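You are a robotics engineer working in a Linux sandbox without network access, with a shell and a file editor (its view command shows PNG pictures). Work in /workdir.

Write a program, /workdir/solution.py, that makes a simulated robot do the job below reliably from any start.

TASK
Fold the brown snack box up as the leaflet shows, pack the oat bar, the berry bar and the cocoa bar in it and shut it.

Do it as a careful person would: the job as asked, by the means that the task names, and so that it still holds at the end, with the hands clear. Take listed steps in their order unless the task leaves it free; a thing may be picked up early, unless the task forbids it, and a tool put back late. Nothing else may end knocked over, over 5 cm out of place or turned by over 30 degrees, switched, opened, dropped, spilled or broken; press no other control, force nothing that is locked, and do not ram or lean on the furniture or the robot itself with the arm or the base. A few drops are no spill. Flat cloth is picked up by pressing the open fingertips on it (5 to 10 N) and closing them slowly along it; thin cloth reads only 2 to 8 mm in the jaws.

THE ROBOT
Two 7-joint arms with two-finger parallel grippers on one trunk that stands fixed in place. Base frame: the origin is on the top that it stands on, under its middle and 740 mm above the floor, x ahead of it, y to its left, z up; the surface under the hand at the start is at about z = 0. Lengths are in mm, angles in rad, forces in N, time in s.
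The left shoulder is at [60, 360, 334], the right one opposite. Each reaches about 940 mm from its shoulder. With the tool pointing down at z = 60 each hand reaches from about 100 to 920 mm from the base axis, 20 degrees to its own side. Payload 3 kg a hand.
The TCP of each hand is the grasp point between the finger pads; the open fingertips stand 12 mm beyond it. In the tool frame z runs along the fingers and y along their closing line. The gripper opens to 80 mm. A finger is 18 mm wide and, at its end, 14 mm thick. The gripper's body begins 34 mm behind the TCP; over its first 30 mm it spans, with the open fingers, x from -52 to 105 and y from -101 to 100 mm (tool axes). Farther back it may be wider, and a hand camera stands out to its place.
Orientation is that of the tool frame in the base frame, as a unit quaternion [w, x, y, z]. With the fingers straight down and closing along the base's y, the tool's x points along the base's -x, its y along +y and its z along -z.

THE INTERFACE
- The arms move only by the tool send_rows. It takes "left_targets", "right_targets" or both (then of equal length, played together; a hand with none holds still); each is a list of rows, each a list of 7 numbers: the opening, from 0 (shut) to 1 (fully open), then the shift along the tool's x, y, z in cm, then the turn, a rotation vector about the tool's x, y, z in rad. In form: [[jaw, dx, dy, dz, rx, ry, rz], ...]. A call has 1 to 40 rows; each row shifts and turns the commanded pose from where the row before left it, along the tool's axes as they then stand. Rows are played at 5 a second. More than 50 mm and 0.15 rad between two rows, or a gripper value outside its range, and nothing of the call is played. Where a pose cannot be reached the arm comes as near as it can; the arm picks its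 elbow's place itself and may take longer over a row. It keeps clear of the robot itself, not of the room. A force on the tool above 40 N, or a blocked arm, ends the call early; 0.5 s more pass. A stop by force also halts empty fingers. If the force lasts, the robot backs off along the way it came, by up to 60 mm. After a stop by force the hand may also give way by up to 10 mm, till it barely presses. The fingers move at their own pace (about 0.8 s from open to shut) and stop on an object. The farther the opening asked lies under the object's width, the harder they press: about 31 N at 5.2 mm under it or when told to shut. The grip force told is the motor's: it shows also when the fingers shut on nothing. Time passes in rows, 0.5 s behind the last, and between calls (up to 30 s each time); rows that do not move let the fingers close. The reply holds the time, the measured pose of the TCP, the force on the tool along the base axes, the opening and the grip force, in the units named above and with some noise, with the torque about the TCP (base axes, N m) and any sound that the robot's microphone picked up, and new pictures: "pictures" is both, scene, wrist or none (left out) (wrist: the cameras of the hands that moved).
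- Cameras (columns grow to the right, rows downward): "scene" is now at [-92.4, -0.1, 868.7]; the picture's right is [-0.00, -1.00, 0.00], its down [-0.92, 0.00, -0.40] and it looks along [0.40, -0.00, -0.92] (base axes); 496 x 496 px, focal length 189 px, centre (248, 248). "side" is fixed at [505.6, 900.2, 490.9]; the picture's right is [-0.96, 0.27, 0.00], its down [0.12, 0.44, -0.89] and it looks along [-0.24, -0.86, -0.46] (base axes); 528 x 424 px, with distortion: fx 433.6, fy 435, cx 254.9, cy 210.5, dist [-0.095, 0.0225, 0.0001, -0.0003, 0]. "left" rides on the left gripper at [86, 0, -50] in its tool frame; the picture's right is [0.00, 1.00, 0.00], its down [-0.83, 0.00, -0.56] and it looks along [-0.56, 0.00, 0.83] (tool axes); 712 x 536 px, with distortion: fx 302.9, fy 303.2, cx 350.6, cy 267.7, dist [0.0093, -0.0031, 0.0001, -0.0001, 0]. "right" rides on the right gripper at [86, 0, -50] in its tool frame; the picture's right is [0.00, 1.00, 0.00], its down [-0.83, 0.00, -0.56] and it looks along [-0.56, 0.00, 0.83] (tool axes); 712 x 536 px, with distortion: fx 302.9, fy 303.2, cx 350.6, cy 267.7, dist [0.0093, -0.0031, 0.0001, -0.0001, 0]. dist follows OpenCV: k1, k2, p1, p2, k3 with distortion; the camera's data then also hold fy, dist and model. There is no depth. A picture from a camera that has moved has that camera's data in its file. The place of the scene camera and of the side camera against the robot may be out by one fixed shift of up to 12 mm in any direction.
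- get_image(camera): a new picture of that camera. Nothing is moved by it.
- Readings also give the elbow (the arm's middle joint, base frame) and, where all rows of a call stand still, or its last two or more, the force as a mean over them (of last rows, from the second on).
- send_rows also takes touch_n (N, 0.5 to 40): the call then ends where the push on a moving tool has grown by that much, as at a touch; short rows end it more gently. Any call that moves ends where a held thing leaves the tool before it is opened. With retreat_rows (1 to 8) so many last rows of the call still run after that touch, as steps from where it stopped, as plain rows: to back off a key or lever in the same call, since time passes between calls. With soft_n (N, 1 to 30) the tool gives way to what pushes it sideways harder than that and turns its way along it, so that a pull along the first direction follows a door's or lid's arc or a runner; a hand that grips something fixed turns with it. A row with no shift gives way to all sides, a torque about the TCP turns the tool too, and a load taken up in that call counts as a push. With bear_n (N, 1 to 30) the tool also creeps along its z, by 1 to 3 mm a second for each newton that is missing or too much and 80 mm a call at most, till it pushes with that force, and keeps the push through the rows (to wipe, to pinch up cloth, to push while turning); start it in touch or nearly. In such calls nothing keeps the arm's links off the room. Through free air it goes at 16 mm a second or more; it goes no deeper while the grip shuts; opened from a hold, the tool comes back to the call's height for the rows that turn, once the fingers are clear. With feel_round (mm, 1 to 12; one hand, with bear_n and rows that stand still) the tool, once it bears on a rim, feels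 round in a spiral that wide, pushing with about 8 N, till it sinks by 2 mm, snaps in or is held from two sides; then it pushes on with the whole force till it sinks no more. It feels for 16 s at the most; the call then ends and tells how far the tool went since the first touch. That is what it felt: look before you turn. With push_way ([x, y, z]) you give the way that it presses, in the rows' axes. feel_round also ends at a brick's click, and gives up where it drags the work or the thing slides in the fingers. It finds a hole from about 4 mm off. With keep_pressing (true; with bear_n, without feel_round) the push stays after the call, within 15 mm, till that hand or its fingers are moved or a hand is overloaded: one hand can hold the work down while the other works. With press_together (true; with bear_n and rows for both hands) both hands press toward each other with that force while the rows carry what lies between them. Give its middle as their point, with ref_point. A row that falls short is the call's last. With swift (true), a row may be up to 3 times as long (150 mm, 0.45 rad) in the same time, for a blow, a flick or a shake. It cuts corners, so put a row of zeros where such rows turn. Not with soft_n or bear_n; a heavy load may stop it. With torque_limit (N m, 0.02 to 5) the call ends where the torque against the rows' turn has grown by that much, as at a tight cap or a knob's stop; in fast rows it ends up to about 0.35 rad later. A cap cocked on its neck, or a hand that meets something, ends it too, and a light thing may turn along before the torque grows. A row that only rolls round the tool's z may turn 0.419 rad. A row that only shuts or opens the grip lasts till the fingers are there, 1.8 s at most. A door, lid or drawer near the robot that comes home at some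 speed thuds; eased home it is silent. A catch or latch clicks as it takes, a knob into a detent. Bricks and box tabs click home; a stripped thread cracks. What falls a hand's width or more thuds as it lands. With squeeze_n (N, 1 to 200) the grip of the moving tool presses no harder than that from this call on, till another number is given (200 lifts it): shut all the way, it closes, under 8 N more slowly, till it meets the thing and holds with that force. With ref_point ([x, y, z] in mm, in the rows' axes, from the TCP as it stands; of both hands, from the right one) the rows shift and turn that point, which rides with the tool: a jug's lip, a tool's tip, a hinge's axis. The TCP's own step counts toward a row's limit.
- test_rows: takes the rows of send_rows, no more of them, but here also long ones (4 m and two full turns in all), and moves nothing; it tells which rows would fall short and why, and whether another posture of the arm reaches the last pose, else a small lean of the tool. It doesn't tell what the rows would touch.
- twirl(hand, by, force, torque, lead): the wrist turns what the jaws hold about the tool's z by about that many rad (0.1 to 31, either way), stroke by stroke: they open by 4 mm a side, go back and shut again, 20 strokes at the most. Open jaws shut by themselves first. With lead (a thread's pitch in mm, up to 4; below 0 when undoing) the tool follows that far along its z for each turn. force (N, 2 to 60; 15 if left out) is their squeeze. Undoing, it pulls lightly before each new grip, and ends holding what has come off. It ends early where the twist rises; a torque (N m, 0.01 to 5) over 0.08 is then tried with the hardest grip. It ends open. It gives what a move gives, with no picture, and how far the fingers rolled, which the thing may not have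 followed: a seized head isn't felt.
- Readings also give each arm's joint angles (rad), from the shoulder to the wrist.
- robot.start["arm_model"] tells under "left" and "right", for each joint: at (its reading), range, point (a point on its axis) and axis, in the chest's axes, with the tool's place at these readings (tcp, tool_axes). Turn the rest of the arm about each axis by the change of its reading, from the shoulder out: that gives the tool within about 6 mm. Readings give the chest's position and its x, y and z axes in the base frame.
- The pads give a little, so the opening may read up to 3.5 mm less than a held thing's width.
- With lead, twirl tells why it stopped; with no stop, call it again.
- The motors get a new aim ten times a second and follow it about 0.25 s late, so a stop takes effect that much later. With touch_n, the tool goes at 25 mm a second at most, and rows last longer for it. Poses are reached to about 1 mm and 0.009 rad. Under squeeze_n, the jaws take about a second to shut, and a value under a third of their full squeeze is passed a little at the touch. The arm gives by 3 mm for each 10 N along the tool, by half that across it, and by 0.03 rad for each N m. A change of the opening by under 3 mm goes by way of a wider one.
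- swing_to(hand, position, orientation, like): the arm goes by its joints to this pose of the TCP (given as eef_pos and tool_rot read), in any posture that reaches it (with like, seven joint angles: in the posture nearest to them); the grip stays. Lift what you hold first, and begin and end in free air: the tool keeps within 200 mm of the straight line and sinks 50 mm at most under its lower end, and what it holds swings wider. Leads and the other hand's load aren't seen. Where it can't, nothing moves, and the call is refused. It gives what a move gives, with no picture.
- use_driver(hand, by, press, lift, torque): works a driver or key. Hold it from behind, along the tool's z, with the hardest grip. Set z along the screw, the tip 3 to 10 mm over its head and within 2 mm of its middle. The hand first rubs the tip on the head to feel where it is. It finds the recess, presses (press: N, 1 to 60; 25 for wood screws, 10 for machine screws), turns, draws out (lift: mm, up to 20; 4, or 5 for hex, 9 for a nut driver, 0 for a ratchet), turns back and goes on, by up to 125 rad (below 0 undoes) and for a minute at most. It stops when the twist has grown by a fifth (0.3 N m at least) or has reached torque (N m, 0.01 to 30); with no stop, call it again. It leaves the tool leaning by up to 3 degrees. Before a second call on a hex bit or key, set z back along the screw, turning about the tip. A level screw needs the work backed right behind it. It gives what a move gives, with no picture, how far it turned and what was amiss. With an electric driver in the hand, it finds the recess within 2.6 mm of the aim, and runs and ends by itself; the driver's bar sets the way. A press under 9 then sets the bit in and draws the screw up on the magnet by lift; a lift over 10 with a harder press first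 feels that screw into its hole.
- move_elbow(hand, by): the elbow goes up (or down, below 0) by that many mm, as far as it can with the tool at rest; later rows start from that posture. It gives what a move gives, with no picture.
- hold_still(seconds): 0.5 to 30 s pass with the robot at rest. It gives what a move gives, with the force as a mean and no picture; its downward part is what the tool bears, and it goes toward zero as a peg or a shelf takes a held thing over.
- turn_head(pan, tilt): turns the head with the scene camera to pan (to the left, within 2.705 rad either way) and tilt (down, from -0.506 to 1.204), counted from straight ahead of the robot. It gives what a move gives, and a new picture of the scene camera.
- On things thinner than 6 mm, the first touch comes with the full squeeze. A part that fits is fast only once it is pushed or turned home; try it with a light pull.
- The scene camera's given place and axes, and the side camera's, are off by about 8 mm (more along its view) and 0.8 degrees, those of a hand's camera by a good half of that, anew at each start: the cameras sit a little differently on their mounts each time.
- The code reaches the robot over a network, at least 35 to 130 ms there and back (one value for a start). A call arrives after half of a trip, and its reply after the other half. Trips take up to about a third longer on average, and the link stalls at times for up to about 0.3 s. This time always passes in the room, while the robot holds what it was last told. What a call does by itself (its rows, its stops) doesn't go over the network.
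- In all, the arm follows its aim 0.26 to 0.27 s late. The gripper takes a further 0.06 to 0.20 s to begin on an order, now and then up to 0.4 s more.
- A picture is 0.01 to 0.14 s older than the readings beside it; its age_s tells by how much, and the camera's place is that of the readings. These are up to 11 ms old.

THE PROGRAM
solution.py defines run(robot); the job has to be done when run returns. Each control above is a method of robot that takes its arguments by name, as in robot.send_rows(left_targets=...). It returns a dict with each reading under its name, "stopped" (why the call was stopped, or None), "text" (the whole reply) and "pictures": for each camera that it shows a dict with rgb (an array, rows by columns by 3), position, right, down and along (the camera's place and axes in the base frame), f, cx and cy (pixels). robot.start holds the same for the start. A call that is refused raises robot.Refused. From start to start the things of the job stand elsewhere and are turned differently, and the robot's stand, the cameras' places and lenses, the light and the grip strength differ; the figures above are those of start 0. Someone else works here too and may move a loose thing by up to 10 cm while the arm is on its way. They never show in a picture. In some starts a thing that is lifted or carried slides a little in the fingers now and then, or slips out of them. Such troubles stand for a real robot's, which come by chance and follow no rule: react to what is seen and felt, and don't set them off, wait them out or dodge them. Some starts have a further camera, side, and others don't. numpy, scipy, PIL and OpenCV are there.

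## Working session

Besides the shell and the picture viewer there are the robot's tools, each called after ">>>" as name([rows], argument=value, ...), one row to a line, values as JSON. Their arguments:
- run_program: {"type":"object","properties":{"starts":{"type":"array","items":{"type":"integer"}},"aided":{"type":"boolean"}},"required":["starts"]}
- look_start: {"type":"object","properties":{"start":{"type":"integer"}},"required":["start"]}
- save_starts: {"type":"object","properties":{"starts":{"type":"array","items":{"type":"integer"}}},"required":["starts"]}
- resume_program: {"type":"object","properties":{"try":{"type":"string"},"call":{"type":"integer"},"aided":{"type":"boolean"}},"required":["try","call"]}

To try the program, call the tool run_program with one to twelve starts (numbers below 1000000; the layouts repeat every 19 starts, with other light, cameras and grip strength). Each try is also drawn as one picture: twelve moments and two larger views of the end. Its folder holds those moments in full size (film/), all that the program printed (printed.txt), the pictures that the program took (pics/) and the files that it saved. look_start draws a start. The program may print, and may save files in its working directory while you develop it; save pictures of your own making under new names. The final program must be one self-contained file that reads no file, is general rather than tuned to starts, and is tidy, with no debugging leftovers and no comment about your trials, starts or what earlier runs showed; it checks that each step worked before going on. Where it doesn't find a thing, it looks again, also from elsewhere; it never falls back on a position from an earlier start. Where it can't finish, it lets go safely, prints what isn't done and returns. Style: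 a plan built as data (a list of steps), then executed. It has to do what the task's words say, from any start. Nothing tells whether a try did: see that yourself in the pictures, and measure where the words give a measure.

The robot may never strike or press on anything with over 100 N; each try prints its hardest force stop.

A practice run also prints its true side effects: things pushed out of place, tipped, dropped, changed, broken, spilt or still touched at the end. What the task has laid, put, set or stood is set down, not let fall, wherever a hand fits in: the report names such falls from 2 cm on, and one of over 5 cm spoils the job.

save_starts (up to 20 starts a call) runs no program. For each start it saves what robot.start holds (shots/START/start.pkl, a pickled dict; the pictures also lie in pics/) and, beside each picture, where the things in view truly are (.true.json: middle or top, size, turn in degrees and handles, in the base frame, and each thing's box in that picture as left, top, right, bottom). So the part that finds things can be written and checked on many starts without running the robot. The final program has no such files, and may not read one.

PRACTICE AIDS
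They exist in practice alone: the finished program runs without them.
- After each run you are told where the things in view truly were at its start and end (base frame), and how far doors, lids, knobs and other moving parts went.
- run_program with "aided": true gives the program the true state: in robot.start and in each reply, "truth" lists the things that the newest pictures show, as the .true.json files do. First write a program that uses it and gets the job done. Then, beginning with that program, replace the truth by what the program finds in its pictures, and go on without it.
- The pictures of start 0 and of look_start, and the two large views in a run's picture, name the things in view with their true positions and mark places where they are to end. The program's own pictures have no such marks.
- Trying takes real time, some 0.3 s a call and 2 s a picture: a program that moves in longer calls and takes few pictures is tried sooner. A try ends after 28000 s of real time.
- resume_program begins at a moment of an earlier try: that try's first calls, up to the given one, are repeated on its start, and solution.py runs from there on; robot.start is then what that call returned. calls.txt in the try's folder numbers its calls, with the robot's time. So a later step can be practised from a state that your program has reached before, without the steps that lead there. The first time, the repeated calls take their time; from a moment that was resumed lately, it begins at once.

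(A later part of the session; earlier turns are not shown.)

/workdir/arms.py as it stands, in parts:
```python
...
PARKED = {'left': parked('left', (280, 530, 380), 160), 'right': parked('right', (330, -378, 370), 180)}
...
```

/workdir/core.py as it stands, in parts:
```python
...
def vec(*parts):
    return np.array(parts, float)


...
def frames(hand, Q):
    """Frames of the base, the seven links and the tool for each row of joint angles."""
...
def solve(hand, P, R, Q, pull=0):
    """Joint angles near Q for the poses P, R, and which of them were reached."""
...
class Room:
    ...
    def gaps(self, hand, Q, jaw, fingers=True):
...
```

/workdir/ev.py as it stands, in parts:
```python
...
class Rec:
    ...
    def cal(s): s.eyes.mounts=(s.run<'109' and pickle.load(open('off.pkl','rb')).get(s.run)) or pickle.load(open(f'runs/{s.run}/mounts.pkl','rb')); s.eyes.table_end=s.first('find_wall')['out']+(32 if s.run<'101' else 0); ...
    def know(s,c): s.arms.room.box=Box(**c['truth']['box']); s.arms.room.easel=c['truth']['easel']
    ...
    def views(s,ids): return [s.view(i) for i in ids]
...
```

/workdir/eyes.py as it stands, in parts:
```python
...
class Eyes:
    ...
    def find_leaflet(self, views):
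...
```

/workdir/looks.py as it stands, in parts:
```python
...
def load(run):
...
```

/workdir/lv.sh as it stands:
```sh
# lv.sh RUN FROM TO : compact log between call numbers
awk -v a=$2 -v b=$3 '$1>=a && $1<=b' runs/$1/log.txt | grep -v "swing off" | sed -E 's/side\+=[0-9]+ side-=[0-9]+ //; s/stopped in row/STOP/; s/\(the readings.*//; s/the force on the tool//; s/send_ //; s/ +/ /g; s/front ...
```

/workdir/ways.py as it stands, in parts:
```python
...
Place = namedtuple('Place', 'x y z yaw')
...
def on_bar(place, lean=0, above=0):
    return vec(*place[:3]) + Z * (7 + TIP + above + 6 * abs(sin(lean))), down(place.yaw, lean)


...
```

View /workdir/pics/m.png

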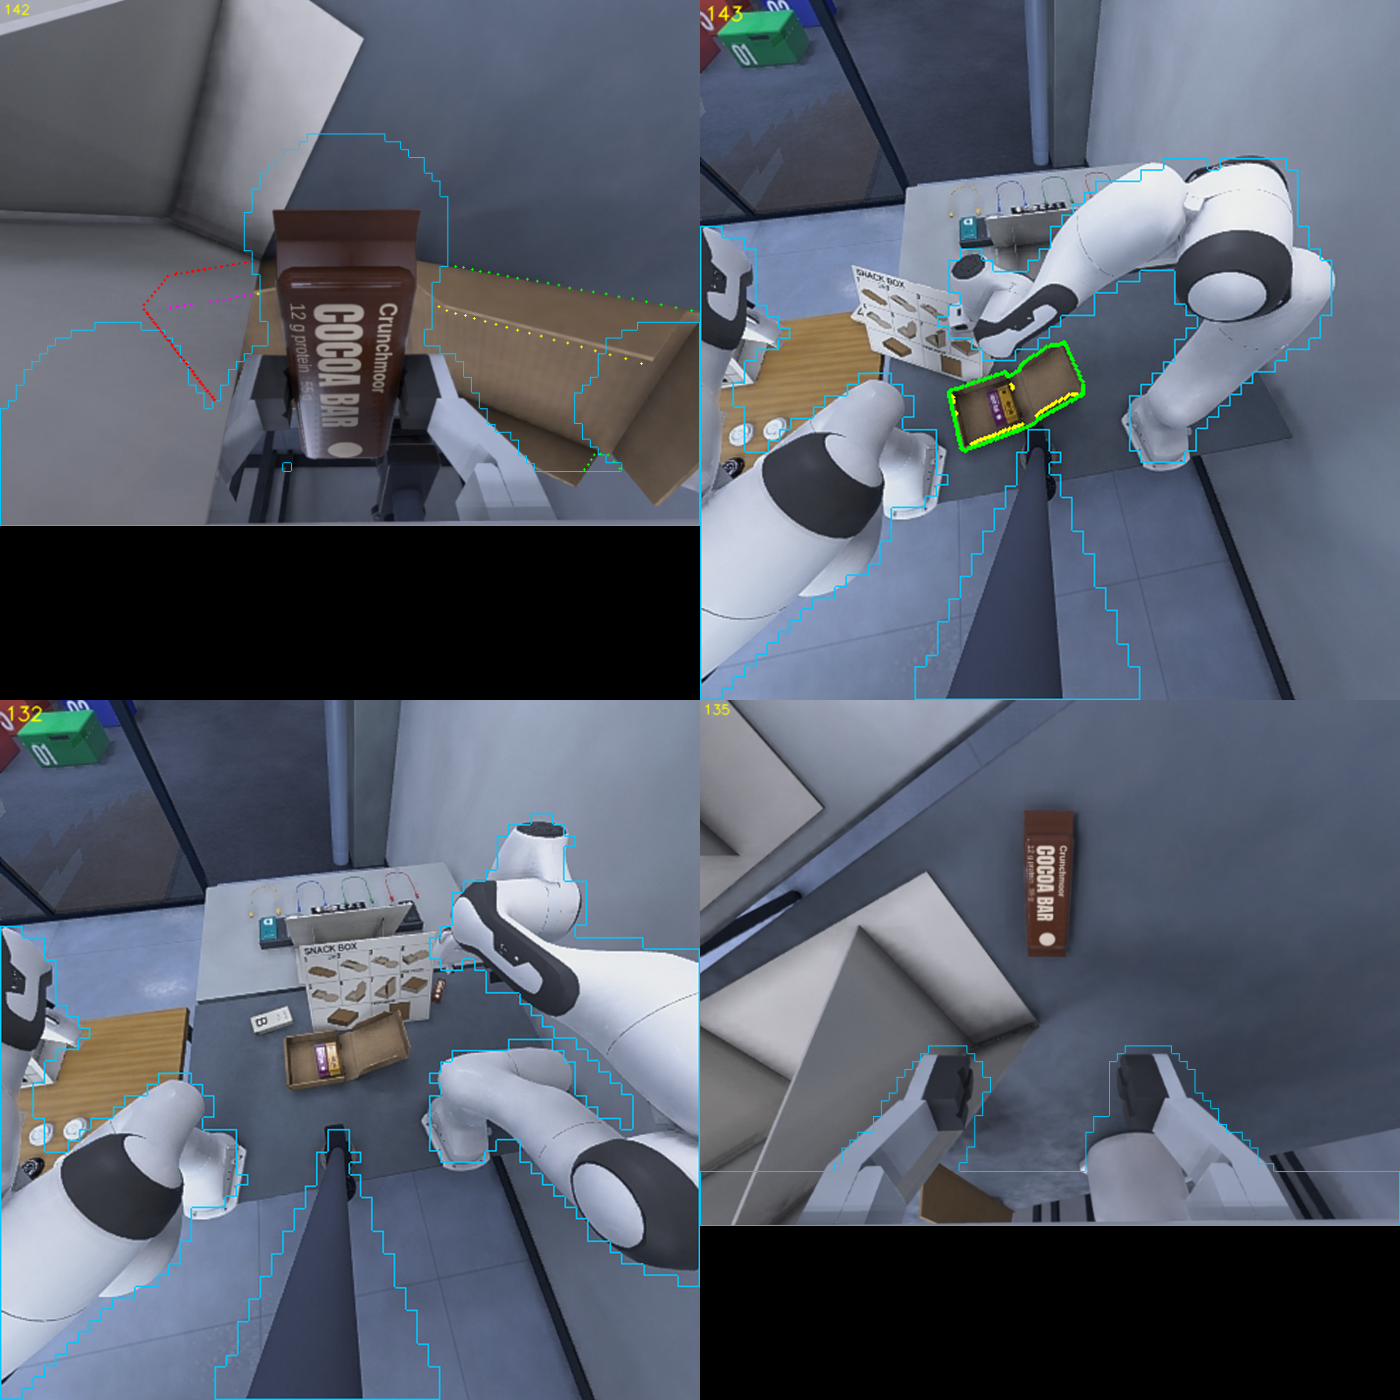

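```bash
cd /workdir && cat > t2.py <<'E'
from ev import *
import sys
for run in sys.argv[1:]:
    shots,calls=load(run); last=None; bel=None; out=[]
    for c in calls:
        if c['fn']=='find_leaflet' and c['out'] is not None: bel=c['out']
        e=c['truth']['easel']
        if e is None: continue
        v=np.r_[e[0],e[1]]
        if last is None or np.abs(v-last).max()>2: out.append(f"{c['n']}[{c['step'][:12]}] {v.round(0)}"); last=v
    print(run,' | '.join(out))
E
OMP_NUM_THREADS=1 python t2.py $(ls runs | grep "^11[12]_\|^109_") | cut -c1-420
```

```text
109_start21 7[0 find_thing] [ 477. -139.   -3.] | 23[1 move_leafl] [ 512. -140.    0.] | 285[10 fold_ear ] [ 516. -140.   -1.] | 793[23 put_leafl] [ 480. -139.   -3.]
109_start28 7[0 find_thing] [ 450. -187.    1.] | 23[1 move_leafl] [ 512. -187.    0.] | 225[10 fold_ear ] [ 516. -187.   -1.] | 800[23 put_leafl] [ 452. -188.    2.]
109_start29 7[0 find_thing] [462.  45.   7.] | 53[2 calibrate] [515.  45.   0.]
109_start30 7[0 find_thing] [478.  29.   9.] | 54[2 calibrate] [511.  30.   0.] | 218[10 fold_ear ] [515.  31.   1.]
109_start31 7[0 find_thing] [ 493. -141.   -5.] | 23[1 move_leafl] [ 516. -142.    0.] | 706[23 put_leafl] [ 494. -141.   -4.]
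109_start32 7[0 find_thing] [ 383. -141.   -7.] | 23[1 move_leafl] [ 519. -141.    0.]
109_start33 7[0 find_thing] [434. 100.  -2.] | 56[3 clear_bar ] [515. 100.   0.] | 253[10 fold_ear ] [519. 101.   1.]
109_start34 7[0 find_thing] [430.  77.  -3.] | 55[2 calibrate] [511.  77.   0.]
109_start37 7[0 find_thing] [ 514. -160.    0.]
109_start57 7[0 find_thing] [ 461. -100.    8.] | 25[1 move_leafl] [510. -99.   0.] | 231[10 fold_ear ] [518. -98.  -1.]
109_start70 7[0 find_thing] [ 383. -141.   -7.] | 23[1 move_leafl] [ 517. -141.    0.] | 221[10 fold_ear ] [ 520. -141.   -1.] | 817[23 put_leafl] [ 384. -144.   -6.]
109_start71 7[0 find_thing] [434. 100.  -2.] | 56[3 clear_bar ] [514. 100.   0.]
111_start101 7[0 find_thing] [ 388. -236.    7.] | 23[1 move_leafl] [ 514. -235.    0.] | 722[23 put_leafl] [ 384. -236.    7.]
111_start88 7[0 find_thing] [ 493. -141.   -5.] | 23[1 move_leafl] [ 516. -142.    0.] | 712[23 put_leafl] [ 496. -142.   -4.]
111_start89 7[0 find_thing] [ 383. -141.   -7.] | 23[1 move_leafl] [ 514. -142.    0.] | 714[23 put_leafl] [ 383. -143.   -7.]
111_start90 7[0 find_thing] [434. 100.  -2.] | 52[2 calibrate] [506. 101.   0.] | 252[10 fold_ear ] [515. 103.   2.]
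111_start91 7[0 find_thing] [430.  77.  -3.] | 55[2 calibrate] [515.  77.   0.]
111_start92 7[0 find_thing] [366.  21.   3.] | 50[2 calibrate] [515.  22.   0.]
111_start93 7[0 find_thing] [ 503. -212.    4.] | 23[1 move_leafl] [ 516. -214.    0.] | 784[23 put_leafl] [ 505. -211.    4.]
111_start94 7[0 find_thing] [ 514. -160.    0.]
111_start95 7[0 find_thing] [ 461. -100.    8.] | 24[1 move_leafl] [ 517. -101.    0.] | 742[23 put_leafl] [ 464. -107.    8.]
111_start96 7[0 find_thing] [402. 109.   4.] | 57[5 clear_bar ] [515. 106.   0.] | 255[10 fold_ear ] [518. 107.   1.]
111_start97 7[0 find_thing] [ 477. -139.   -3.] | 23[1 move_leafl] [ 512. -141.    0.] | 314[10 fold_ear ] [ 515. -141.   -1.] | 818[23 put_leafl] [ 479. -139.   -3.]
111_start98 7[0 find_thing] [473. -60.  -6.] | 55[2 calibrate] [516. -60.   0.] | 748[23 put_leafl] [473. -62.  -6.]
112_start100 7[0 find_thing] [ 484. -136.    2.] | 23[1 move_leafl] [ 510. -136.    0.] | 91[4 clear_bar ] [ 511. -186.   -2.] | 447[14 raise_bac] [ 514. -185.   -2.] | 462[14 raise_bac] [ 517. -185.   -1.] | 666[20 pack coco] [ 509. -178.   -3.] | 689[20 pack coco] [428. 290. -28.] | 721[20 pack coco] [520. 271.  -6.]
112_start102 7[0 find_thing] [ 405. -145.   -4.] | 23[1 move_leafl] [ 515. -144.    0.] | 253[10 fold_ear ] [ 518. -144.   -1.] | 711[23 put_leafl] [ 409. -146.   -5.]
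112_start103 7[0 find_thing] [415. -79.   1.] | 53[2 calibrate] [516. -80.   0.] | 688[23 put_leafl] [417. -79.   1.]
112_start104 7[0 find_thing] [ 450. -187.    1.] | 23[1 move_leafl] [ 516. -187.    0.] | 710[23 put_leafl] [ 451. -187.    1.]
112_start105 7[0 find_thing] [462.  45.   7.] | 53[2 calibrate] [512.  45.   0.] | 256[10 fold_ear ] [515.  46.   0.]
112_start106 7[0 find_thing] [478.  29.   9.] | 55[2 calibrate] [516.  28.   0.]
112_start107 7[0 find_thing] [ 493. -141.   -5.] | 23[1 move_leafl] [ 516. -142.    0.] | 654[23 put_leafl] [ 495. -141.   -4.]
112_start108 7[0 find_thing] [ 383. -141.   -7.] | 23[1 move_leafl] [ 514. -142.    0.] | 531[18 pack oat] [ 502. -110.   -4.] | 710[23 put_leafl] [ 384. -140.   -7.]
112_start109 7[0 find_thing] [434. 100.  -2.] | 55[3 clear_bar ] [516.  99.   0.]
112_start111 7[0 find_thing] [366.  21.   3.] | 50[2 calibrate] [516.  22.   1.]
112_start92 7[0 find_thing] [366.  21.   3.] | 50[2 calibrate] [516.  21.   0.]
112_start99 7[0 find_thing] [500. -62.  -1.] | 54[2 calibrate] [514. -62.   0.] | 224[10 fold_ear ] [517. -62.   0.]
```

```bash
cd /workdir && sh lv.sh 112_start100 50 92 210; cat > t3.py <<'E'
from ev import *
shots,calls=load('112_start100')
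for c in calls:
    if 20<c['n']<100: print(c['n'],c['fn'],c['ids'],c['truth']['easel'])
E
python t3.py
```

```text
 50 73.1 swing r [ 204.5 -200.5 370. ] F [-0.2 0.9 0.7] w 79.5
 53 73.1 calibrate [9, 10, 11, 12, 13, 14, 15, 16, 17, 18, 19, 20, 21] (105.1,-195.5,5.5) err [-1.1 -0.4] -0.0 9.7s
 53 73.1 {'left': array([-0. , -3.3, -1.9, 0.1, -0.1, 0.1]), 'right': array([-0.7, -0.5, -6. , -0.4, 0.6, 0.3]), 'scene': array([ 1.5, 1.6, -10.6, -0.4, 0.3, -0. ])}
 53 73.1 find_leaflet [1, 2, 3] (array([ 484.2, -136.5]), np.float64(1.8930025602209264)) err [-25.8 -0.5] 1.9 1.1s
 53 73.1 find_leaflet [19, 20, 21] (array([ 510.9, -137.3]), np.float64(0.6832809871818886)) err [ 0.9 -1.3] 0.7 1.0s
 53 73.1 find_wall [19, 20, 21] -762 0.1s
 53 73.1 find_bar [19, 20, 21] battery [502.1 166.2 0. 102.3] err [4.1 1.2 0. ] 0.3 4.0s
 53 73.1 == STEP 3 clear_bar oat real 172 cpu 15
 53 73.1 find_bar [19, 20, 21] oat [ 310.3 -134.5 0. 56.8] err [ 0.7 -0.3 0. ] -0.2 2.5s
 53 73.1 find_bar [19, 20, 21] berry [265.3 199.2 0. 29.4] err [1. 0.4 0. ] -0.6 2.4s
 53 73.1 find_bar [19, 20, 21] cocoa [ 533.8 -466.2 0. 150.3] err [ 0.6 -0.6 0. ] 0.3 2.6s
 53 73.1 begin 45 l[310,-134,0,57,0]
 54 88.8 l [243.7 705.5 379.9] F [0.9 0.4 0.3] w 52.1
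 55 92.1 swing l [281.7 154.9 239.5] F [ 0.2 -0.1 0.4] w 52.1
 56 93.7 swing l [209.7 41.2 89.2] F [ 0.8 -0.4 -0.2] w 52.1
 57 93.7 find_bar [22] oat [ 311. -133.4 0. 56.6] err [-0.5 -0.3 0. ] -0.4 0.9s
 58 95.1 l [211.6 41.2 58.9] F [0.8 0. 0.7] w 52.1
 59 97.2 l [211.8 42.2 18.9] F [-0.9 0.2 0.3] w 52.1 touch_n=4
 60 98.8 l [211.8 42.1 18.9] F [-0.6 -0. 0.8] w 35.7 squeeze_n=16
 61 100.0 l [211.7 42.7 64.7] F [ 0.6 0.5 -1. ] w 35.7
 62 101.4 swing l [248.4 182.5 65.1] F [-0.1 -0.4 -0.2] w 35.7
 63 102.8 swing l [233.3 323. 64.4] F [ 1. -0.9 -0.4] w 35.7
 64 104.1 swing l [362.5 385.2 64.8] F [ 0.6 -0.1 -0.7] w 35.7
 65 105.5 swing l [466.2 511.2 64.5] F [ 0.1 -0.1 -0.3] w 35.7
 66 106.7 l [465.5 511.2 42.9] F [ 0.3 -1. -1.9] w 35.7
 67 108.6 l [465.8 511.1 19. ] F [-0.3 1. 0.7] w 35.7 touch_n=3
 68 109.7 l [465.8 511.1 18.9] F [ 0.8 -0.1 0. ] w 47.8 squeeze_n=200
 69 110.7 l [465.3 511. 84. ] F [ 0.5 0.2 -0.2] w 47.8
 70 113.4 swing l [243.2 705.1 380.2] F [-0.9 0.9 -0.5] w 47.8
 73 113.4 find_bar [23, 24, 25] oat [519.1 356.5 0. 0.5] err [-1.9 -1.5 0. ] -0.5 0.8s
 73 113.4 == STEP 4 clear_bar berry real 248 cpu 24
 73 113.4 find_bar [23, 24, 25] berry [265.2 198.9 0. 29.5] err [1.3 0.5 0. ] -0.5 1.0s
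 73 113.4 begin 56 r[265,199,0,29,0]
 74 118.9 r [ 206.5 -203. 369.9] F [0.1 0.1 0.2] w 51.9
 75 122.8 swing r [196.6 377.8 88.9] F [-0.3 0.8 0.2] w 51.9
 76 122.8 find_bar [26] berry [267.7 201.7 0. 29.5] err [-2.3 -0.6 0. ] -0.5 0.2s
 77 123.9 r [200.4 379.6 59.9] F [-1.1 -1. 0.2] w 51.9
 78 126.1 r [200. 379. 19.8] F [-0.2 -0.6 0.1] w 51.9 touch_n=4
 79 127.7 r [200. 379. 19.8] F [ 0.1 -0.3 0. ] w 35.6 squeeze_n=16
 80 128.8 r [200.4 379.1 64.8] F [-0.1 -0.7 0.2] w 35.6
 81 130.5 swing r [238.6 477.7 64.3] F [-0.2 -0.9 -0.4] w 35.6
 82 132.1 swing r [287.1 531.4 63.9] F [-0.3 0. -0.4] w 35.6
 83 133.4 swing r [289.8 558.3 63.9] F [-0.2 -0.3 -0.8] w 35.6
 84 134.6 r [289.5 558.9 44. ] F [-0.4 -0.2 -0.7] w 35.6
 85 136.4 r [290.4 558.3 19.9] F [-0.3 -0.3 -0.2] w 35.6 touch_n=3
 86 137.9 r [290.4 558.3 19.9] F [ 0.4 -0.5 0.5] w 47.4 squeeze_n=200
 87 138.9 r [289.9 557.9 84.1] F [-0.6 0.6 -0.8] w 47.4
 88 143.3 swing r [ 206. -203.4 369.7] F [-0.3 -0.4 -0.2] w 47.4
 91 143.3 find_bar [27, 28, 29] berry [336.8 386.9 0. 0.1] err [2.2 1.1 0. ] 0.1 0.9s
 91 143.3 == STEP 5 clear_bar cocoa real 299 cpu 29
 91 143.3 find_bar [27, 28, 29] cocoa [ 533.8 -465.8 0. 150.2] err [ 0.8 -1. 0. ] 0.2 0.7s
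 91 143.3 == STEP 6 fold_side side+ real 300 cpu 29
 91 143.3 begin 41 l at [108.5 132.8 18.4] to (202.0,-54.9,0.6) 
 92 147.9 l [243.5 705. 380.1] F [ 0.1 -0.3 0.4] w 0.0
23 find_leaflet [6, 7, 8] (array([ 510., -136.]), 0.0)
23 fit_box [6, 7, 8] (array([ 510., -136.]), 0.0)
23 find_box [6, 7, 8] (array([ 510., -136.]), 0.0)
53 calibrate [9, 10, 11, 12, 13, 14, 15, 16, 17, 18, 19, 20, 21] (array([ 510., -136.]), 0.0)
53 find_leaflet [1, 2, 3] (array([ 510., -136.]), 0.0)
53 find_leaflet [19, 20, 21] (array([ 510., -136.]), 0.0)
53 find_wall [19, 20, 21] (array([ 510., -136.]), 0.0)
53 find_bar [19, 20, 21] (array([ 510., -136.]), 0.0)
53 find_bar [19, 20, 21] (array([ 510., -136.]), 0.0)
53 find_bar [19, 20, 21] (array([ 510., -136.]), 0.0)
53 find_bar [19, 20, 21] (array([ 510., -136.]), 0.0)
57 find_bar [22] (array([ 510., -136.]), 0.0)
73 find_bar [23, 24, 25] (array([ 510., -136.]), 0.0)
73 find_bar [23, 24, 25] (array([ 510., -136.]), 0.0)
76 find_bar [26] (array([ 510., -136.]), 0.0)
91 find_bar [27, 28, 29] (array([ 511., -186.]), -2.0)
91 find_bar [27, 28, 29] (array([ 511., -186.]), -2.0)
94 fit_box [30] (array([ 511., -186.]), -2.0)
```

```bash
cd /workdir && grep -c "swing off" runs/112_*/log.txt; awk '$1>=74 && $1<=89' runs/112_start100/log.txt | grep -n "off\|TIGHT\|leant\|REFUSED"; awk '$1>=520 && $1<=546' runs/112_start108/log.txt | grep "off\|TIGHT\|leant\|REFUSED"; sed -n '75p;88p' runs/112_start100/calls.txt | cut -c1-400; sed -n '520,523p' runs/112_start108/calls.txt | cut -c1-400; cat > t4.py <<'E'
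from ev import *
r=Rec('112_start108'); r.cal()
c=[c for c in r.calls if c['n']==520][0]; r.know(c); room=r.arms.room
q0=vec(*r.shots[100]['readings']['right_joint angles']); q1=vec(*r.shots[106]['readings']['right_joint angles'])
print(q0,q1,PARKED['right'])
Q=np.linspace(q0,q1,21); P,g=room.gaps('right',Q,.65)
print(g['easel'].round(0)); print(frames('right',Q)[:,8,:3,3].round(0)[::2])
qs=vec(0.79, 0.4, 0.04, 1.65, -0.45, 1.34, -0.94); print((qs-q0)/(q1-q0))
r=Rec('112_start100'); r.cal()
c=[c for c in r.calls if c['n']==73][0]; r.know(c); room=r.arms.room
q0=vec(*r.shots[25]['readings']['right_joint angles']); q1=vec(*r.shots[26]['readings']['right_joint angles'])
Q=np.linspace(q0,q1,21); P,g=room.gaps('right',Q,.65)
print(q0,q1); print(g['easel'].round(0))
p,R=on_bar(Place(340,388,0,0),0,65); q2=solve('right',p[None],R[None],q1[None])[0][0]
Q=np.linspace(q2,q0,21); P,g=room.gaps('right',Q,.65)
print(q2); print(g['easel'].round(0));print(frames('right',Q)[:,8,:3,3].round(0)[::2])
E
OMP_NUM_THREADS=1 python t4.py
```

```text
runs/112_start100/log.txt:8
runs/112_start102/log.txt:5
runs/112_start103/log.txt:9
runs/112_start104/log.txt:6
runs/112_start105/log.txt:5
runs/112_start106/log.txt:5
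runs/112_start107/log.txt:4
runs/112_start108/log.txt:3
runs/112_start109/log.txt:4
runs/112_start111/log.txt:7
runs/112_start92/log.txt:8
runs/112_start99/log.txt:8
 522  864.3      TIGHT {'easel': 6} [0.79, 0.4, 0.04, 1.65, -0.45, 1.34, -0.94]
 522  864.3      swing off [-0.43, -0.78, -0.02, 0.81, -0.04, 0.28, 0.73]
75 122.8 s swing_to
88 143.3 s swing_to
520 859.1 s get_image
521 861.3 s send_rows
522 864.3 s swing_to
523 866.4 s send_rows
[-0.07 -0.96 -0.    2.76  0.    1.34 -0.07] [ 1.22  1.19  0.06  0.82 -0.41  1.08 -1.67] [-0.07 -0.95  0.    2.75  0.    1.34 -0.07]
[230. 212. 194. 173. 146. 149. 143. 139. 131. 121. 106.  88.  67.  50.  75. 100. 129. 173. 204. 232. 258.]
[[ 330. -378.  370.]
 [ 389. -345.  402.]
 [ 449. -295.  420.]
 [ 505. -226.  424.]
 [ 549. -141.  414.]
 [ 574.  -44.  389.]
 [ 578.   59.  349.]
 [ 557.  162.  298.]
 [ 512.  256.  236.]
 [ 445.  335.  166.]
 [ 362.  392.   91.]]
[ 0.67  0.63  0.67  0.57  1.1  -0.    0.54]
[-0.07 -0.95 -0.    2.76 -0.    1.34 -0.07] [ 1.16  0.51  0.06  2.05 -0.05  0.58 -2.4 ]
[226. 208. 192. 172. 141. 123. 115. 101.  89.  79.  70.  54.  52.  60.  53.  52.  55.  76. 112. 140. 151.]
[ 1.23  1.22 -0.05  0.75  0.05  1.17 -1.94]
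[245. 219. 191. 159. 111.  76.  73.  51.  70.  92. 110. 125. 136. 144. 147. 147. 143. 168. 189. 208. 226.]
[[ 340.  388.   84.]
 [ 429.  333.  160.]
 [ 500.  257.  231.]
 [ 548.  165.  295.]
 [ 570.   64.  348.]
 [ 568.  -37.  388.]
 [ 544. -132.  415.]
 [ 502. -217.  426.]
 [ 448. -286.  421.]
 [ 389. -340.  402.]
 [ 330. -378.  370.]]
```

```bash
cd /workdir && grep -h "swing off" runs/112_*/log.txt | awk '{$1="";$2="";print}' | sort | uniq -c | sort -rn | head -40; grep -h "REFUSED" runs/11[12]_*/log.txt | cut -c12-200 | sed -E 's/[0-9]+/N/g' | sort | uniq -c
```

```text
      1   swing off [0.36, -0.0, -0.35, -0.0, 0.05, 0.0, -0.04]
      1   swing off [0.36, -0.0, -0.35, -0.0, 0.03, -0.0, -0.02]
      1   swing off [0.34, 0.0, -0.34, -0.0, 0.02, 0.0, -0.01]
      1   swing off [0.29, -0.0, -0.28, 0.0, 0.04, -0.0, -0.03]
      1   swing off [0.29, -0.0, -0.28, -0.0, 0.03, 0.0, -0.02]
      1   swing off [0.28, -0.0, -0.27, 0.0, 0.02, -0.0, -0.01]
      1   swing off [0.27, -0.0, -0.27, -0.0, 0.02, 0.0, -0.02]
      1   swing off [0.27, -0.0, -0.26, 0.0, 0.04, -0.0, -0.03]
      1   swing off [0.26, -0.0, -0.25, 0.0, 0.04, -0.0, -0.03]
      1   swing off [0.25, 0.13, -0.08, 0.06, 0.14, -0.16, 0.34]
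      1   swing off [0.19, -0.0, -0.19, -0.0, -0.0, -0.0, 0.01]
      1   swing off [0.18, 0.0, -0.18, -0.0, 0.03, -0.0, -0.02]
      1   swing off [0.17, 0.0, -0.17, -0.0, 0.02, 0.0, -0.02]
      1   swing off [0.16, -0.0, -0.16, -0.0, 0.02, 0.01, -0.01]
      1   swing off [0.12, 0.0, -0.18, -0.01, -0.22, -0.0, 0.18]
      1   swing off [0.05, 0.0, -0.1, -0.03, -0.28, 0.0, 0.25]
      1   swing off [0.02, 0.0, -0.09, -0.01, -0.29, 0.0, 0.23]
      1   swing off [-0.43, -0.78, -0.02, 0.81, -0.04, 0.28, 0.73]
      1   swing off [-0.4, -0.0, 0.4, 0.0, 0.0, -0.0, -0.0]
      1   swing off [-0.36, -0.0, 0.37, 0.0, 0.03, -0.0, -0.02]
      1   swing off [-0.36, -0.0, 0.37, -0.0, 0.02, 0.0, -0.02]
      1   swing off [-0.32, 0.0, 0.32, -0.0, -0.01, 0.01, 0.02]
      1   swing off [-0.32, -0.0, 0.32, 0.0, 0.02, 0.02, -0.02]
      1   swing off [-0.3, 0.0, 0.3, -0.0, 0.0, 0.0, -0.0]
      1   swing off [-0.29, -0.0, 0.29, 0.0, -0.0, -0.0, 0.0]
      1   swing off [-0.28, -0.0, 0.28, 0.01, 0.01, -0.01, -0.01]
      1   swing off [-0.27, -0.0, 0.28, 0.0, 0.02, -0.0, -0.01]
      1   swing off [-0.26, 0.0, 0.26, -0.0, -0.0, 0.0, -0.0]
      1   swing off [-0.25, 0.0, 0.25, 0.0, 0.01, 0.01, -0.01]
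      1   swing off [-0.25, 0.0, 0.25, -0.0, 0.01, 0.01, -0.01]
      1   swing off [-0.24, 0.0, 0.24, 0.0, 0.01, 0.01, -0.01]
      1   swing off [-0.24, 0.0, 0.24, 0.0, -0.03, -0.0, 0.02]
      1   swing off [-0.22, 0.0, 0.22, -0.0, -0.01, 0.01, 0.01]
      1   swing off [-0.21, 0.0, 0.21, -0.0, 0.01, 0.0, -0.01]
      1   swing off [-0.21, 0.0, 0.21, -0.0, 0.0, 0.0, -0.01]
      1   swing off [-0.2, 0.0, 0.2, -0.0, 0.0, 0.0, -0.01]
      1   swing off [-0.2, -0.0, 0.21, 0.0, -0.02, -0.0, 0.01]
      1   swing off [-0.2, -0.0, 0.2, 0.0, 0.01, 0.01, -0.01]
      1   swing off [-0.2, -0.0, 0.2, 0.0, -0.01, 0.0, 0.01]
      1   swing off [-0.19, 0.0, 0.19, -0.0, -0.01, -0.0, 0.01]
     30    REFUSED swing_to it found no way there; nothing moved
```

```bash
cd /workdir && cat > t5.py <<'E'
from ev import *
import sys
for run in sys.argv[1:]:
    r=Rec(run); r.cal(); seen=set(); out={2:[],3:[]}; bad=[]
    ncal=[c for c in r.calls if c['fn']=='calibrate'][-1]['n']
    for c in r.calls:
        ids=tuple(c['ids'])
        if c['n']<=ncal or ids in seen or not any(r.shots[i]['camera']=='scene' for i in ids) or c['step'].startswith('23'): continue
        if len(ids)==3 and r.shots[ids[0]]['camera']!='scene': continue
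        if len(ids) not in (2,3): continue
        seen.add(ids); r.know(c)
        if len(ids)==2 and len(seen)%2: continue
        p=r.eyes.find_leaflet(r.views(ids)); e=c['truth']['easel']
        err=None if p is None else max(np.abs(p[0]-e[0]).max(),3*abs(p[1]-e[1]))
        out[len(ids)].append(err)
        if err and err>8: bad.append((c['n'],ids,round(err)))
    print(run,{k:(len(v),sum(x is None for x in v),round(max([x or 0 for x in v]+[0]))) for k,v in out.items()},bad,flush=True)
E
(OMP_NUM_THREADS=1 timeout 280 python t5.py $(ls runs | grep "^112_") > o1.txt & OMP_NUM_THREADS=1 timeout 280 python t5.py $(ls runs | grep "^111_") > o2.txt; wait); cat o1.txt o2.txt
```

```text
112_start100 {2: (33, 7, 11), 3: (12, 4, 93)} [(689, (142, 143), 10), (718, (150, 151, 152), 93), (784, (187, 188), 10), (844, (222, 223), 10), (888, (247, 248), 11)]
112_start102 {2: (8, 2, 5), 3: (6, 4, 4)} []
112_start103 {2: (13, 9, 3), 3: (4, 4, 0)} []
112_start104 {2: (12, 6, 10), 3: (6, 4, 1)} [(544, (101, 102), 10)]
112_start105 {2: (13, 6, 12), 3: (7, 4, 5)} [(371, (79, 80), 12)]
112_start106 {2: (8, 2, 3), 3: (5, 4, 1)} []
112_start107 {2: (8, 4, 2), 3: (4, 3, 1)} []
112_start108 {2: (8, 3, 2), 3: (7, 6, 1)} []
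112_start109 {2: (10, 7, 178), 3: (5, 0, 4)} [(476, (80, 81), 125), (563, (88, 89), 178)]
112_start111 {2: (12, 7, 230), 3: (8, 3, 16)} [(99, (39, 40, 41), 15), (154, (61, 62, 63), 14), (176, (65, 66, 67), 10), (191, (69, 70, 71), 15), (215, (73, 74, 75), 16), (452, (114, 115), 230)]
112_start92 {2: (8, 2, 130), 3: (8, 2, 8)} [(183, (58, 59), 130), (462, (104, 105), 123), (616, (129, 130, 131), 8), (687, (149, 150, 151), 8)]
112_start99 {2: (13, 8, 3), 3: (5, 4, 3)} []
111_start101 {2: (12, 6, 14), 3: (5, 3, 1)} [(574, (108, 109), 14)]
111_start88 {2: (12, 6, 3), 3: (12, 3, 1)} []
111_start89 {2: (9, 4, 3), 3: (6, 5, 1)} []
111_start90 {2: (13, 8, 19), 3: (5, 0, 2)} [(113, (34, 35), 19)]
111_start91 {2: (13, 9, 160), 3: (5, 0, 4)} [(343, (71, 72), 160)]
111_start92 {2: (0, 0, 0), 3: (7, 0, 2)} []
111_start93 {2: (10, 2, 4), 3: (6, 4, 1)} []
111_start94 {2: (8, 0, 216), 3: (12, 4, 1)} [(301, (75, 76), 216), (423, (94, 95), 10)]
111_start95 {2: (14, 5, 7), 3: (5, 4, 1)} []
111_start96 {2: (9, 4, 5), 3: (6, 0, 5)} []
111_start97 {2: (10, 3, 3), 3: (8, 3, 5)} []
111_start98 {2: (11, 3, 2), 3: (5, 4, 1)} []
```

```bash
cd /workdir && grep -n "STEP 1[23]\|TROUBLE" runs/112_start109/log.txt | cut -c1-120; sh lv.sh 112_start109 325 385 170
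```

```text
300: 293  514.2 == STEP 12 raise_front real 790 cpu 45
382: 373  634.5 !! TROUBLE the edge slips off the finger
431: 420  703.1 !! TROUBLE the edge slips off the finger
479: 467  771.5 !! TROUBLE the edge slips off the finger
529: 516  841.3 !! TROUBLE the edge slips off the finger
576: 563  912.1 == STEP 13 roll_over real 1230 cpu 55
 325 562.2 l [12.8 64.9 69.7] F [-0.9 -0.4 -1.3] w 0.0 | hold [-0.5 -3.6 23.8] dq 0.000
 327 567.4 l [ 14.1 145.7 126.9] F [-0.9 0.3 0. ] w 0.0 | hold [-1.1 -3.3 23.8] dq 0.000
 328 568.2 r [ -1.1 -57.8 19.8] F [-0.2 -0.7 -0.4] w 80.1
 329 569.2 r [ 0.6 -56.6 85.1] F [ 0. 0. -0.5] w 80.1
 330 571.7 swing r [ 44.4 -321.2 369.7] F [-0.4 -1.1 -0.7] w 80.1
 331 573.2 l [ 14.1 145.4 126.8] F [0.5 0.1 0.6] w 80.0
 332 575.1 swing l [ -0.3 36.1 248.7] F [-0.2 -0.4 -0.2] w 80.0
 334 575.1 fit_box [68, 69] (283.8,-56.1,0.3) fe+=92 fe-=91 be+=84 be-=84 front=12 top=10 inner=5 err [-0.6 0.1] 0.1 fe++6 fe-+6 top-10 [0.99] 0.8s
 334 575.1 begin 20 l[-12,0] jo20 bo21
 335 577.7 l [ -0.3 35.3 249.7] F [0.8 0.2 1. ] w 0.0
 336 579.8 swing l [ 13.1 206.9 81.9] F [ 0.1 0.1 -0.1] w 0.0
 336 579.8 begin 22 r[0,-58,-90,0] bo10
 337 582.2 swing r [ -0.2 -58.2 81.9] F [ 0.6 -0.2 -0.2] w 80.1 | hold [ 0.3 0.1 -0.2] dq 0.002
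 339 582.2 fit_box [70, 71] (284.0,-55.7,0.2) fe+=91 fe-=90 be+=85 be-=84 front=13 top=10 inner=5 err [-0.4 0.5] 0.0 top-10 [1.00] 0.1s
 340 583.8 r [ -2.5 -58.1 21.6] F [-0.2 -0.2 0.4] w 80.1
 341 586.0 r [ -1.7 -58. 15.3] F [-0.9 1.3 6.7] w 80.1 bear_n=7
 342 586.8 r [ -1.7 -58. 15.2] F [-2.8 -3.5 21.5] w 80.1
 343 587.6 r [ -1.7 -58. 15.1] F [-4.8 -5.3 24.2] w 80.1
 344 588.8 l [ 12.7 204.5 17.4] F [-0.8 0.7 -1. ] w 0.0 | hold [-4.7 -4. 25.1] dq 0.002
 345 590.8 l [ 12.2 204.8 13.4] F [-1.4 1.2 6.1] w 0.0 bear_n=3 | hold [-4.5 -3.7 24.4] dq 0.002
 346 593.0 l [ 12.4 197. 13.3] F [0.2 7.5 8.8] w 0.0 bear_n=12 | hold [-1.3 -3.5 24.9] dq 0.002
 347 594.8 l [ 11.9 175.5 49. ] F [ 0.7 0.1 -0.5] w 0.0 bear_n=12 | hold [-0.5 -4.6 24.4] dq 0.000
 348 595.5 l [ 12.8 208.4 54.1] F [-0.4 -0.1 -0.3] w 0.0 | hold [-1. -3.6 24. ] dq 0.002
 349 596.5 l [ 11.7 203.4 19. ] F [-0.2 0.3 0.8] w 0.0 | hold [-1.9 -3.9 24.6] dq 0.002
 350 598.5 l [ 12.2 203.3 13.3] F [-1. 0.7 3.3] w 0.0 bear_n=3 | hold [-1.1 -4.4 24.4] dq 0.000
 351 600.7 l [ 11.8 192.8 13.4] F [-0.4 5.7 4.9] w 0.0 bear_n=12 | hold [-1.4 -4.3 24.5] dq 0.000
 352 602.5 l [ 11.5 173.4 49.3] F [-0.3 0.4 0.5] w 0.0 bear_n=12 | hold [-0.5 -4. 25.3] dq 0.002
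 353 603.3 l [ 13.9 207.1 53. ] F [ 0.6 -0.5 -0.3] w 0.0 | hold [-1.2 -5.2 24.7] dq 0.000
 354 604.3 l [ 12.6 205.3 17.4] F [-1.3 -1. 0.7] w 0.0 | hold [-0.6 -4.5 24.9] dq 0.000
 355 606.3 l [ 12.3 205.7 13.4] F [ 2.6 -1.1 2.1] w 0.0 bear_n=3 | hold [-0.8 -4.3 25. ] dq 0.000
 356 608.5 l [ 11.9 194.8 13.3] F [-0.7 3.1 5.9] w 0.0 bear_n=12 | hold [-2.1 -4.3 25.1] dq 0.000
 357 610.2 l [ 11.9 174.2 48.7] F [-0.7 1.3 -0.5] w 0.0 bear_n=12 | hold [-1. -4.1 25.2] dq 0.000
 358 611.0 l [ 13.5 209.2 53.2] F [ 0.5 -0.1 0.2] w 0.0 | hold [-1.4 -2.4 24.5] dq 0.000
 359 612.2 l [ 12.1 205. 17.5] F [-0.1 -0.2 0.2] w 0.0 | hold [-2.9 -1.4 23.9] dq 0.002
 360 614.2 l [ 12.7 204.8 13.2] F [-0.2 -3. 4.6] w 0.0 bear_n=3 | hold [-2.9 -1.5 24.2] dq 0.002
 361 616.4 l [ 12. 193.4 13.3] F [-1.6 7.4 5.4] w 0.0 bear_n=12 | hold [-2.9 -1.4 24. ] dq 0.000
 362 618.2 l [ 12.6 172.4 48.9] F [0.1 0.9 0.2] w 0.0 bear_n=12 | hold [-2.7 -0.8 24.2] dq 0.000
 363 619.0 l [ 13.1 206.7 51.8] F [ 0.2 0.1 -0.3] w 0.0 | hold [-2.2 -2.3 24.4] dq 0.002
 364 620.0 l [ 11.5 205.4 18.3] F [-0. -0.7 -0.5] w 0.0 | hold [-3.2 -1.3 24.2] dq 0.000
 365 622.0 l [ 10.9 205.4 13.4] F [-1.8 -1.8 3.6] w 0.0 bear_n=3 | hold [-2.8 -0.8 24.3] dq 0.002
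 366 624.2 l [ 10.8 193. 13.3] F [0.4 6.7 5. ] w 0.0 bear_n=12 | hold [-2.7 -2.4 24.2] dq 0.000
 367 626.0 l [ 10.9 173.5 49.3] F [-1.2 1.7 -0.3] w 0.0 bear_n=12 | hold [-1.8 -1.4 24.5] dq 0.000
 368 626.8 l [ 11.8 208. 53.6] F [ 0.5 -0.1 -0.7] w 0.0 | hold [-2.3 -2.1 24.7] dq 0.002
 369 627.8 l [ 12.5 204.9 17.7] F [-0.3 0.2 -0.7] w 0.0 | hold [-2.1 -0.8 25.1] dq 0.000
 370 629.8 l [ 12. 205.5 13.3] F [-1.2 3.6 3.3] w 0.0 bear_n=3 | hold [-2.4 -0.8 23.9] dq 0.002
 371 632.0 l [ 11.5 194.5 13.5] F [1.3 6.5 5.3] w 0.0 bear_n=12 | hold [-1.9 -1.3 24.3] dq 0.000
 372 633.7 l [ 12.1 173.2 48.9] F [-0.4 0.4 0.1] w 0.0 bear_n=12 | hold [-2. -2. 23.9] dq 0.000
 373 634.5 l [ 13.3 208.5 54.9] F [0.5 0.2 0.1] w 0.0 | hold [-1.4 -0.9 22.3] dq 0.002
 373 634.5 !! TROUBLE the edge slips off the finger
 374 635.3 l [ 12.5 207.9 84.3] F [ 0.6 -0.4 0. ] w 0.0 | hold [-2.8 -0.6 23.6] dq 0.000
 375 636.1 r [ -2.5 -59.3 20. ] F [-0.1 0.3 -0.2] w 80.1
 376 637.1 r [ -2.6 -59.1 86.9] F [-0.4 0.2 -0.6] w 80.1
 377 639.5 swing r [ 44.6 -322.7 370.5] F [-0.7 0.2 -0.1] w 80.1
 378 641.1 l [ 12.5 207.9 84.1] F [-0.1 -0.6 0.1] w 80.0
 379 643.2 swing l [ -0.1 33.9 249.8] F [ 0.1 -0.9 0.8] w 80.0
 381 643.2 fit_box [72, 73] (284.3,-55.7,0.4) fe+=91 fe-=90 be+=85 be-=84 front=15 top=13 inner=7 err [-0.3 0.3] 0.3 fe++5 fe-+5 top-8 [0.99] 0.8s
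 381 643.2 begin 13 l[0,0] jo14 bo13
 382 646.0 l [ -0.4 34. 249.5] F [ 0.3 -0. -0.3] w 0.2
 383 648.1 swing l [ 0.8 206.4 82.2] F [ 0.3 -0.4 -0.5] w 0.2
 383 648.1 begin 31 r[20,-58,-90,0] bo8
 384 650.5 swing r [ 20.2 -58.3 82.1] F [ 0.1 -0.7 -0.5] w 80.1 | hold [-0.2 -0.2 -0.7] dq 0.006
```

```bash
cd /workdir && sh lv.sh 112_start109 293 325 130 | sed 's/| hold.*//'; sh lv.sh 112_start109 517 565 150 | sed 's/| hold.*//'; sh lv.sh 112_start109 382 516 150 | grep "fit_box\|begin"
```

```text
 293 514.2 fit_box [62, 63] (258.2,-40.3,-0.7) fe+=93 fe-=92 be+=84 be-=84 err [-0.6 1.1] 0.1 fe++7 fe-+7 [1.00] 0.2s
 293 514.2 == STEP 12 raise_front real 790 cpu 45
 293 514.2 begin 35 l[-89,-50,90,45,1]
 294 517.5 swing r [ 135.7 -336.9 500. ] F [-0.1 0.2 0.6] w 80.2
 295 519.0 swing r [ 75.5 -337.7 369.8] F [ 0.4 0.2 -0.7] w 80.2
 296 520.2 l [ 15.3 570.1 379.8] F [-0.3 0.4 -0.1] w 40.0
 297 524.2 swing l [-89.2 -50.1 84.5] F [-0.7 -0.7 -1. ] w 40.0
 298 524.2 fit_box [64] (258.9,-40.4,-0.5) fe+=93 fe-=92 be+=84 be-=85 err [0. 1.] 0.3 fe++7 fe-+7 [0.96] 0.1s
 299 525.3 l [-88.7 -52. 45.5] F [-0.5 0.9 0.6] w 40.0
 300 526.5 l [-88.7 -52.1 46.1] F [ 1.2 -0.7 2.4] w 2.2
 301 527.7 l [-61. -68.3 46. ] F [-2.3 0.5 6.5] w 2.2
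 302 528.9 l [-87.8 -48.1 45. ] F [0. 0. 0.6] w 40.2
 303 529.9 l [-88.8 -48.3 86.1] F [0.6 0.1 0.2] w 40.2
 304 529.9 fit_box [65] (286.1,-58.7,-0.2) fe+=93 fe-=92 be+=86 be-=85 err [ 2.6 -2.2] -0.4 fe++7 fe-+7 [0.98] 0.1s
 304 529.9 begin 23 l[-12,0]
 305 531.4 l [-89.5 -50. 86.1] F [ 0.7 -0.4 0.2] w 0.0
 306 533.2 swing l [ 12.9 207.5 82.5] F [-0. 0.3 0.1] w 0.0
 306 533.2 begin 22 r[0,-58,-90,0] jo22 bo11
 307 535.5 swing r [ 0.2 -57.9 82.1] F [0.5 0. 0.9] w 80.2 
 309 535.5 fit_box [66, 67] (283.8,-56.8,0.2) fe+=92 fe-=91 be+=85 be-=84 err [ 0.3 -0.3] -0.0 fe++6 fe-+5 [1.00] 0.1s
 310 537.2 r [ -1.3 -58.1 20.9] F [-0.2 0.7 0. ] w 80.2
 311 539.4 r [ -1.1 -57.8 15.3] F [-1. -1.8 6.6] w 79.6 bear_n=7
 312 540.2 r [ -1.1 -57.8 15.2] F [-1.1 -4.4 20.7] w 79.6
 313 541.0 r [ -1.1 -57.8 15.2] F [-0.5 -4.3 21. ] w 79.6
 314 541.8 r [ -1. -57.7 15.1] F [-3.1 -6.1 25.4] w 79.6
 315 542.9 l [ 13. 204.1 17.9] F [-0.2 0. -0.7] w 0.0 
 316 544.9 l [ 12.8 204. 13.3] F [-0.7 2. 6.2] w 0.0 bear_n=3 
 317 547.1 l [ 12.4 199.8 13.3] F [ 1.3 11.9 9.5] w 0.0 bear_n=12 
 318 548.9 l [ 12.2 192.3 48.1] F [-0.8 4. 0.3] w 0.0 bear_n=12 
 319 549.7 l [ 13. 207. 53.7] F [ 0.2 -0.1 -0.5] w 0.0 
 320 550.7 l [ 11.1 206.2 17.6] F [-0.4 0.3 -0.2] w 0.0 
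 321 552.7 l [ 11.2 206.1 13.4] F [2.1 0.5 2.5] w 0.0 bear_n=3 
 322 554.9 l [ 10.6 199.7 13.4] F [ 1.8 13.9 6.8] w 0.0 bear_n=12 
 323 556.9 l [ 10.2 181.5 67.1] F [-0.5 3.6 0.5] w 0.0 bear_n=12 
 324 559.6 l [ 13.6 104. 99.7] F [-0.2 0.3 -0.4] w 0.0 
 325 562.2 l [12.8 64.9 69.7] F [-0.9 -0.4 -1.3] w 0.0 
 517 842.1 l [ -0.3 208.4 85.5] F [-0.4 -0.7 -0.6] w 0.0 
 518 842.9 r [ 22.2 -60.1 21.3] F [-0.2 -0.2 0. ] w 79.9
 519 843.9 r [ 23.2 -61.8 84. ] F [-0.5 0.1 -0.2] w 79.9
 520 846.4 swing r [ 42.2 -324.7 369.8] F [0.9 0.4 1.1] w 79.9
 521 848.0 l [ -0.2 208.1 85.7] F [ 0.1 -0.1 0.3] w 79.8
 522 850.0 swing l [ -0.4 32.4 249.7] F [ 0.4 0.8 -0.3] w 79.8
 524 850.0 fit_box [84, 85] (286.3,-53.3,0.4) fe+=86 fe-=87 be+=84 be-=83 front=12 top=18 inner=8 err [-1.1 0.2] 0.1 inner+5 [0.99] 0.8s
 524 850.0 begin 13 l[0,0] jo14 bo13
 525 852.7 l [ -1. 32. 249.5] F [0.1 0.3 0.1] w 0.3
 526 854.9 swing l [ 0.9 207. 82.5] F [-0.3 -0.3 -0.3] w 0.3
 526 854.9 begin 33 r[20,-58,-90,0] bo8
 527 857.3 swing r [ 20.4 -57.9 82. ] F [ 0.3 1.4 -0.1] w 79.9 
 529 857.3 fit_box [86, 87] (286.5,-53.1,0.3) fe+=85 fe-=86 be+=85 be-=83 front=14 top=17 inner=7 err [-0.9 0.2] -0.0 [1.00] 0.1s
 530 858.9 r [ 17.6 -58.6 20.4] F [-0.2 -1.1 -0.8] w 79.9
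 531 861.1 r [ 17.7 -58.6 15.4] F [-1.9 -2.1 9.2] w 79.9 bear_n=7
 532 861.9 r [ 17.8 -58.6 15.3] F [-3. -3.9 18. ] w 79.9
 533 862.7 r [ 17.8 -58.5 15.2] F [-5. -5.6 24.7] w 79.9
 534 863.9 l [ 1.2 205.4 16.2] F [ 0.5 -0.2 0.4] w 0.3 
 535 865.9 l [ 0.9 205.4 13.4] F [-1.1 1. 3.1] w 0.3 bear_n=3 
 536 868.0 l [ 1.2 193.7 13.2] F [-0.8 5. 4.1] w 0.3 bear_n=12 
 537 869.9 l [ 1.4 174.8 49.7] F [ 0.4 1.4 -0.3] w 0.3 bear_n=12 
 538 870.6 l [ -0. 205.9 53.5] F [0.6 0.1 0.1] w 0.3 
 539 871.6 l [ 3.4 205.3 17.9] F [0.2 0.2 0.5] w 0.3 
 540 873.6 l [ 2.4 205.2 13.5] F [-0.3 1.5 4. ] w 0.3 bear_n=3 
 541 875.8 l [ 2.7 194.1 13.4] F [-0.4 5.1 4.3] w 0.3 bear_n=12 
 542 877.6 l [ 3. 175.6 49. ] F [ 1.2 2.1 -0.2] w 0.3 bear_n=12 
 543 878.4 l [ 1.3 207.1 53.6] F [ 0.3 0.5 -0.5] w 0.3 
 544 879.4 l [ -0.6 205.1 17.7] F [ 0.6 0.5 -0.2] w 0.3 
 545 881.4 l [ -1. 205.6 13.3] F [-0.4 1.6 3.1] w 0.3 bear_n=3 
 546 883.6 l [ -0.6 193.9 13.2] F [0.4 4.9 4. ] w 0.3 bear_n=12 
 547 885.6 l [ -1.2 157.5 67.1] F [-2.4 1. 1.1] w 0.3 bear_n=12 
 548 886.5 l [ 1.6 208.3 74.3] F [-0.2 -0.4 0.2] w 0.3 
 549 887.7 l [ 1.5 204.6 16.4] F [ 0.6 -0.2 -0.3] w 0.3 
 550 889.7 l [ 0.3 204.8 13.1] F [-1. 0.5 3.5] w 0.3 bear_n=3 
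 551 891.9 l [ 0.6 193.7 13.3] F [-0.4 3.2 4.4] w 0.3 bear_n=12 
 552 893.9 l [ 0.5 154.8 67.7] F [-0.9 2.5 0.2] w 0.3 bear_n=12 
 553 896.5 l [ 1.7 104.9 99.1] F [1.5 1.2 0.5] w 0.3 
 554 899.1 l [ 1.4 66.4 71.3] F [-0.2 0.1 5.4] w 0.3 
 556 904.2 l [ 0.4 144.7 126.9] F [-0.1 -0.5 0.4] w 0.3 
 557 905.0 r [ 17.2 -56.8 20.1] F [ 0.1 -0.9 -0.4] w 79.9
 558 906.0 r [ 15.7 -56.7 83.8] F [ 0.5 0.2 -1.3] w 79.9
 559 908.5 swing r [ 41.6 -325.3 370. ] F [ 0. 0.5 -0.6] w 79.9
 560 910.3 l [ 0.4 144.3 126.6] F [-0.3 -0.1 -0.2] w 79.6
 561 912.1 swing l [ -0.4 32.2 249.6] F [ 0.1 0.5 -0.8] w 79.6
 563 912.1 fit_box [88, 89] (286.8,-52.5,0.5) fe+=85 fe-=86 be+=85 be-=84 front=39 top=37 inner=11 err [-0.8 -0.1] 0.2 inner+7 [1.00] 0.9s
 563 912.1 == STEP 13 roll_over real 1230 cpu 55
 563 912.1 begin 35 l[48,180]
 564 914.7 l [ -0.4 31.8 249.2] F [ 0.5 0.1 -0.3] w 40.6
 565 917.0 swing l [ 48. 181.3 121.6] F [ 0.5 -0. -0.7] w 40.6
 565 917.0 begin 27 r[20,-118,90,-20]
 383 648.1 begin 31 r[20,-58,-90,0] bo8
 386 650.5 fit_box [74, 75] (284.3,-55.3,0.3) fe+=90 fe-=89 be+=85 be-=83 front=14 top=15 inner=9 err [-0.3 0.7] 0.1 top-7 inner+7 [1.00] 0.1s
 428 712.0 fit_box [76, 77] (284.6,-54.7,0.4) fe+=90 fe-=89 be+=85 be-=83 front=11 top=17 inner=11 err [-0.7 0.7] 0.1 top-5 inner+8 [0.99] 0.9s
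 428 712.0 begin 13 l[0,0] jo14 bo13
 430 717.0 begin 32 r[20,-58,-90,0] bo8
 433 719.4 fit_box [78, 79] (284.5,-54.6,0.3) fe+=88 fe-=88 be+=85 be-=83 front=13 top=16 inner=10 err [-0.8 0.7] 0.0 top-6 inner+7 [1.00] 0.1s
 476 781.1 fit_box [80, 81] (285.2,-54.0,0.4) fe+=88 fe-=88 be+=85 be-=83 front=11 top=17 inner=11 err [-1.2 0.4] 0.1 inner+8 [0.99] 0.8s
 476 781.1 begin 13 l[0,0] jo14 bo13
 478 785.9 begin 32 r[20,-58,-90,0] bo8
 481 788.3 fit_box [82, 83] (285.6,-53.8,0.4) fe+=86 fe-=87 be+=85 be-=83 front=12 top=16 inner=10 err [-0.8 0.5] 0.1 top-5 inner+8 [1.00] 0.1s
```

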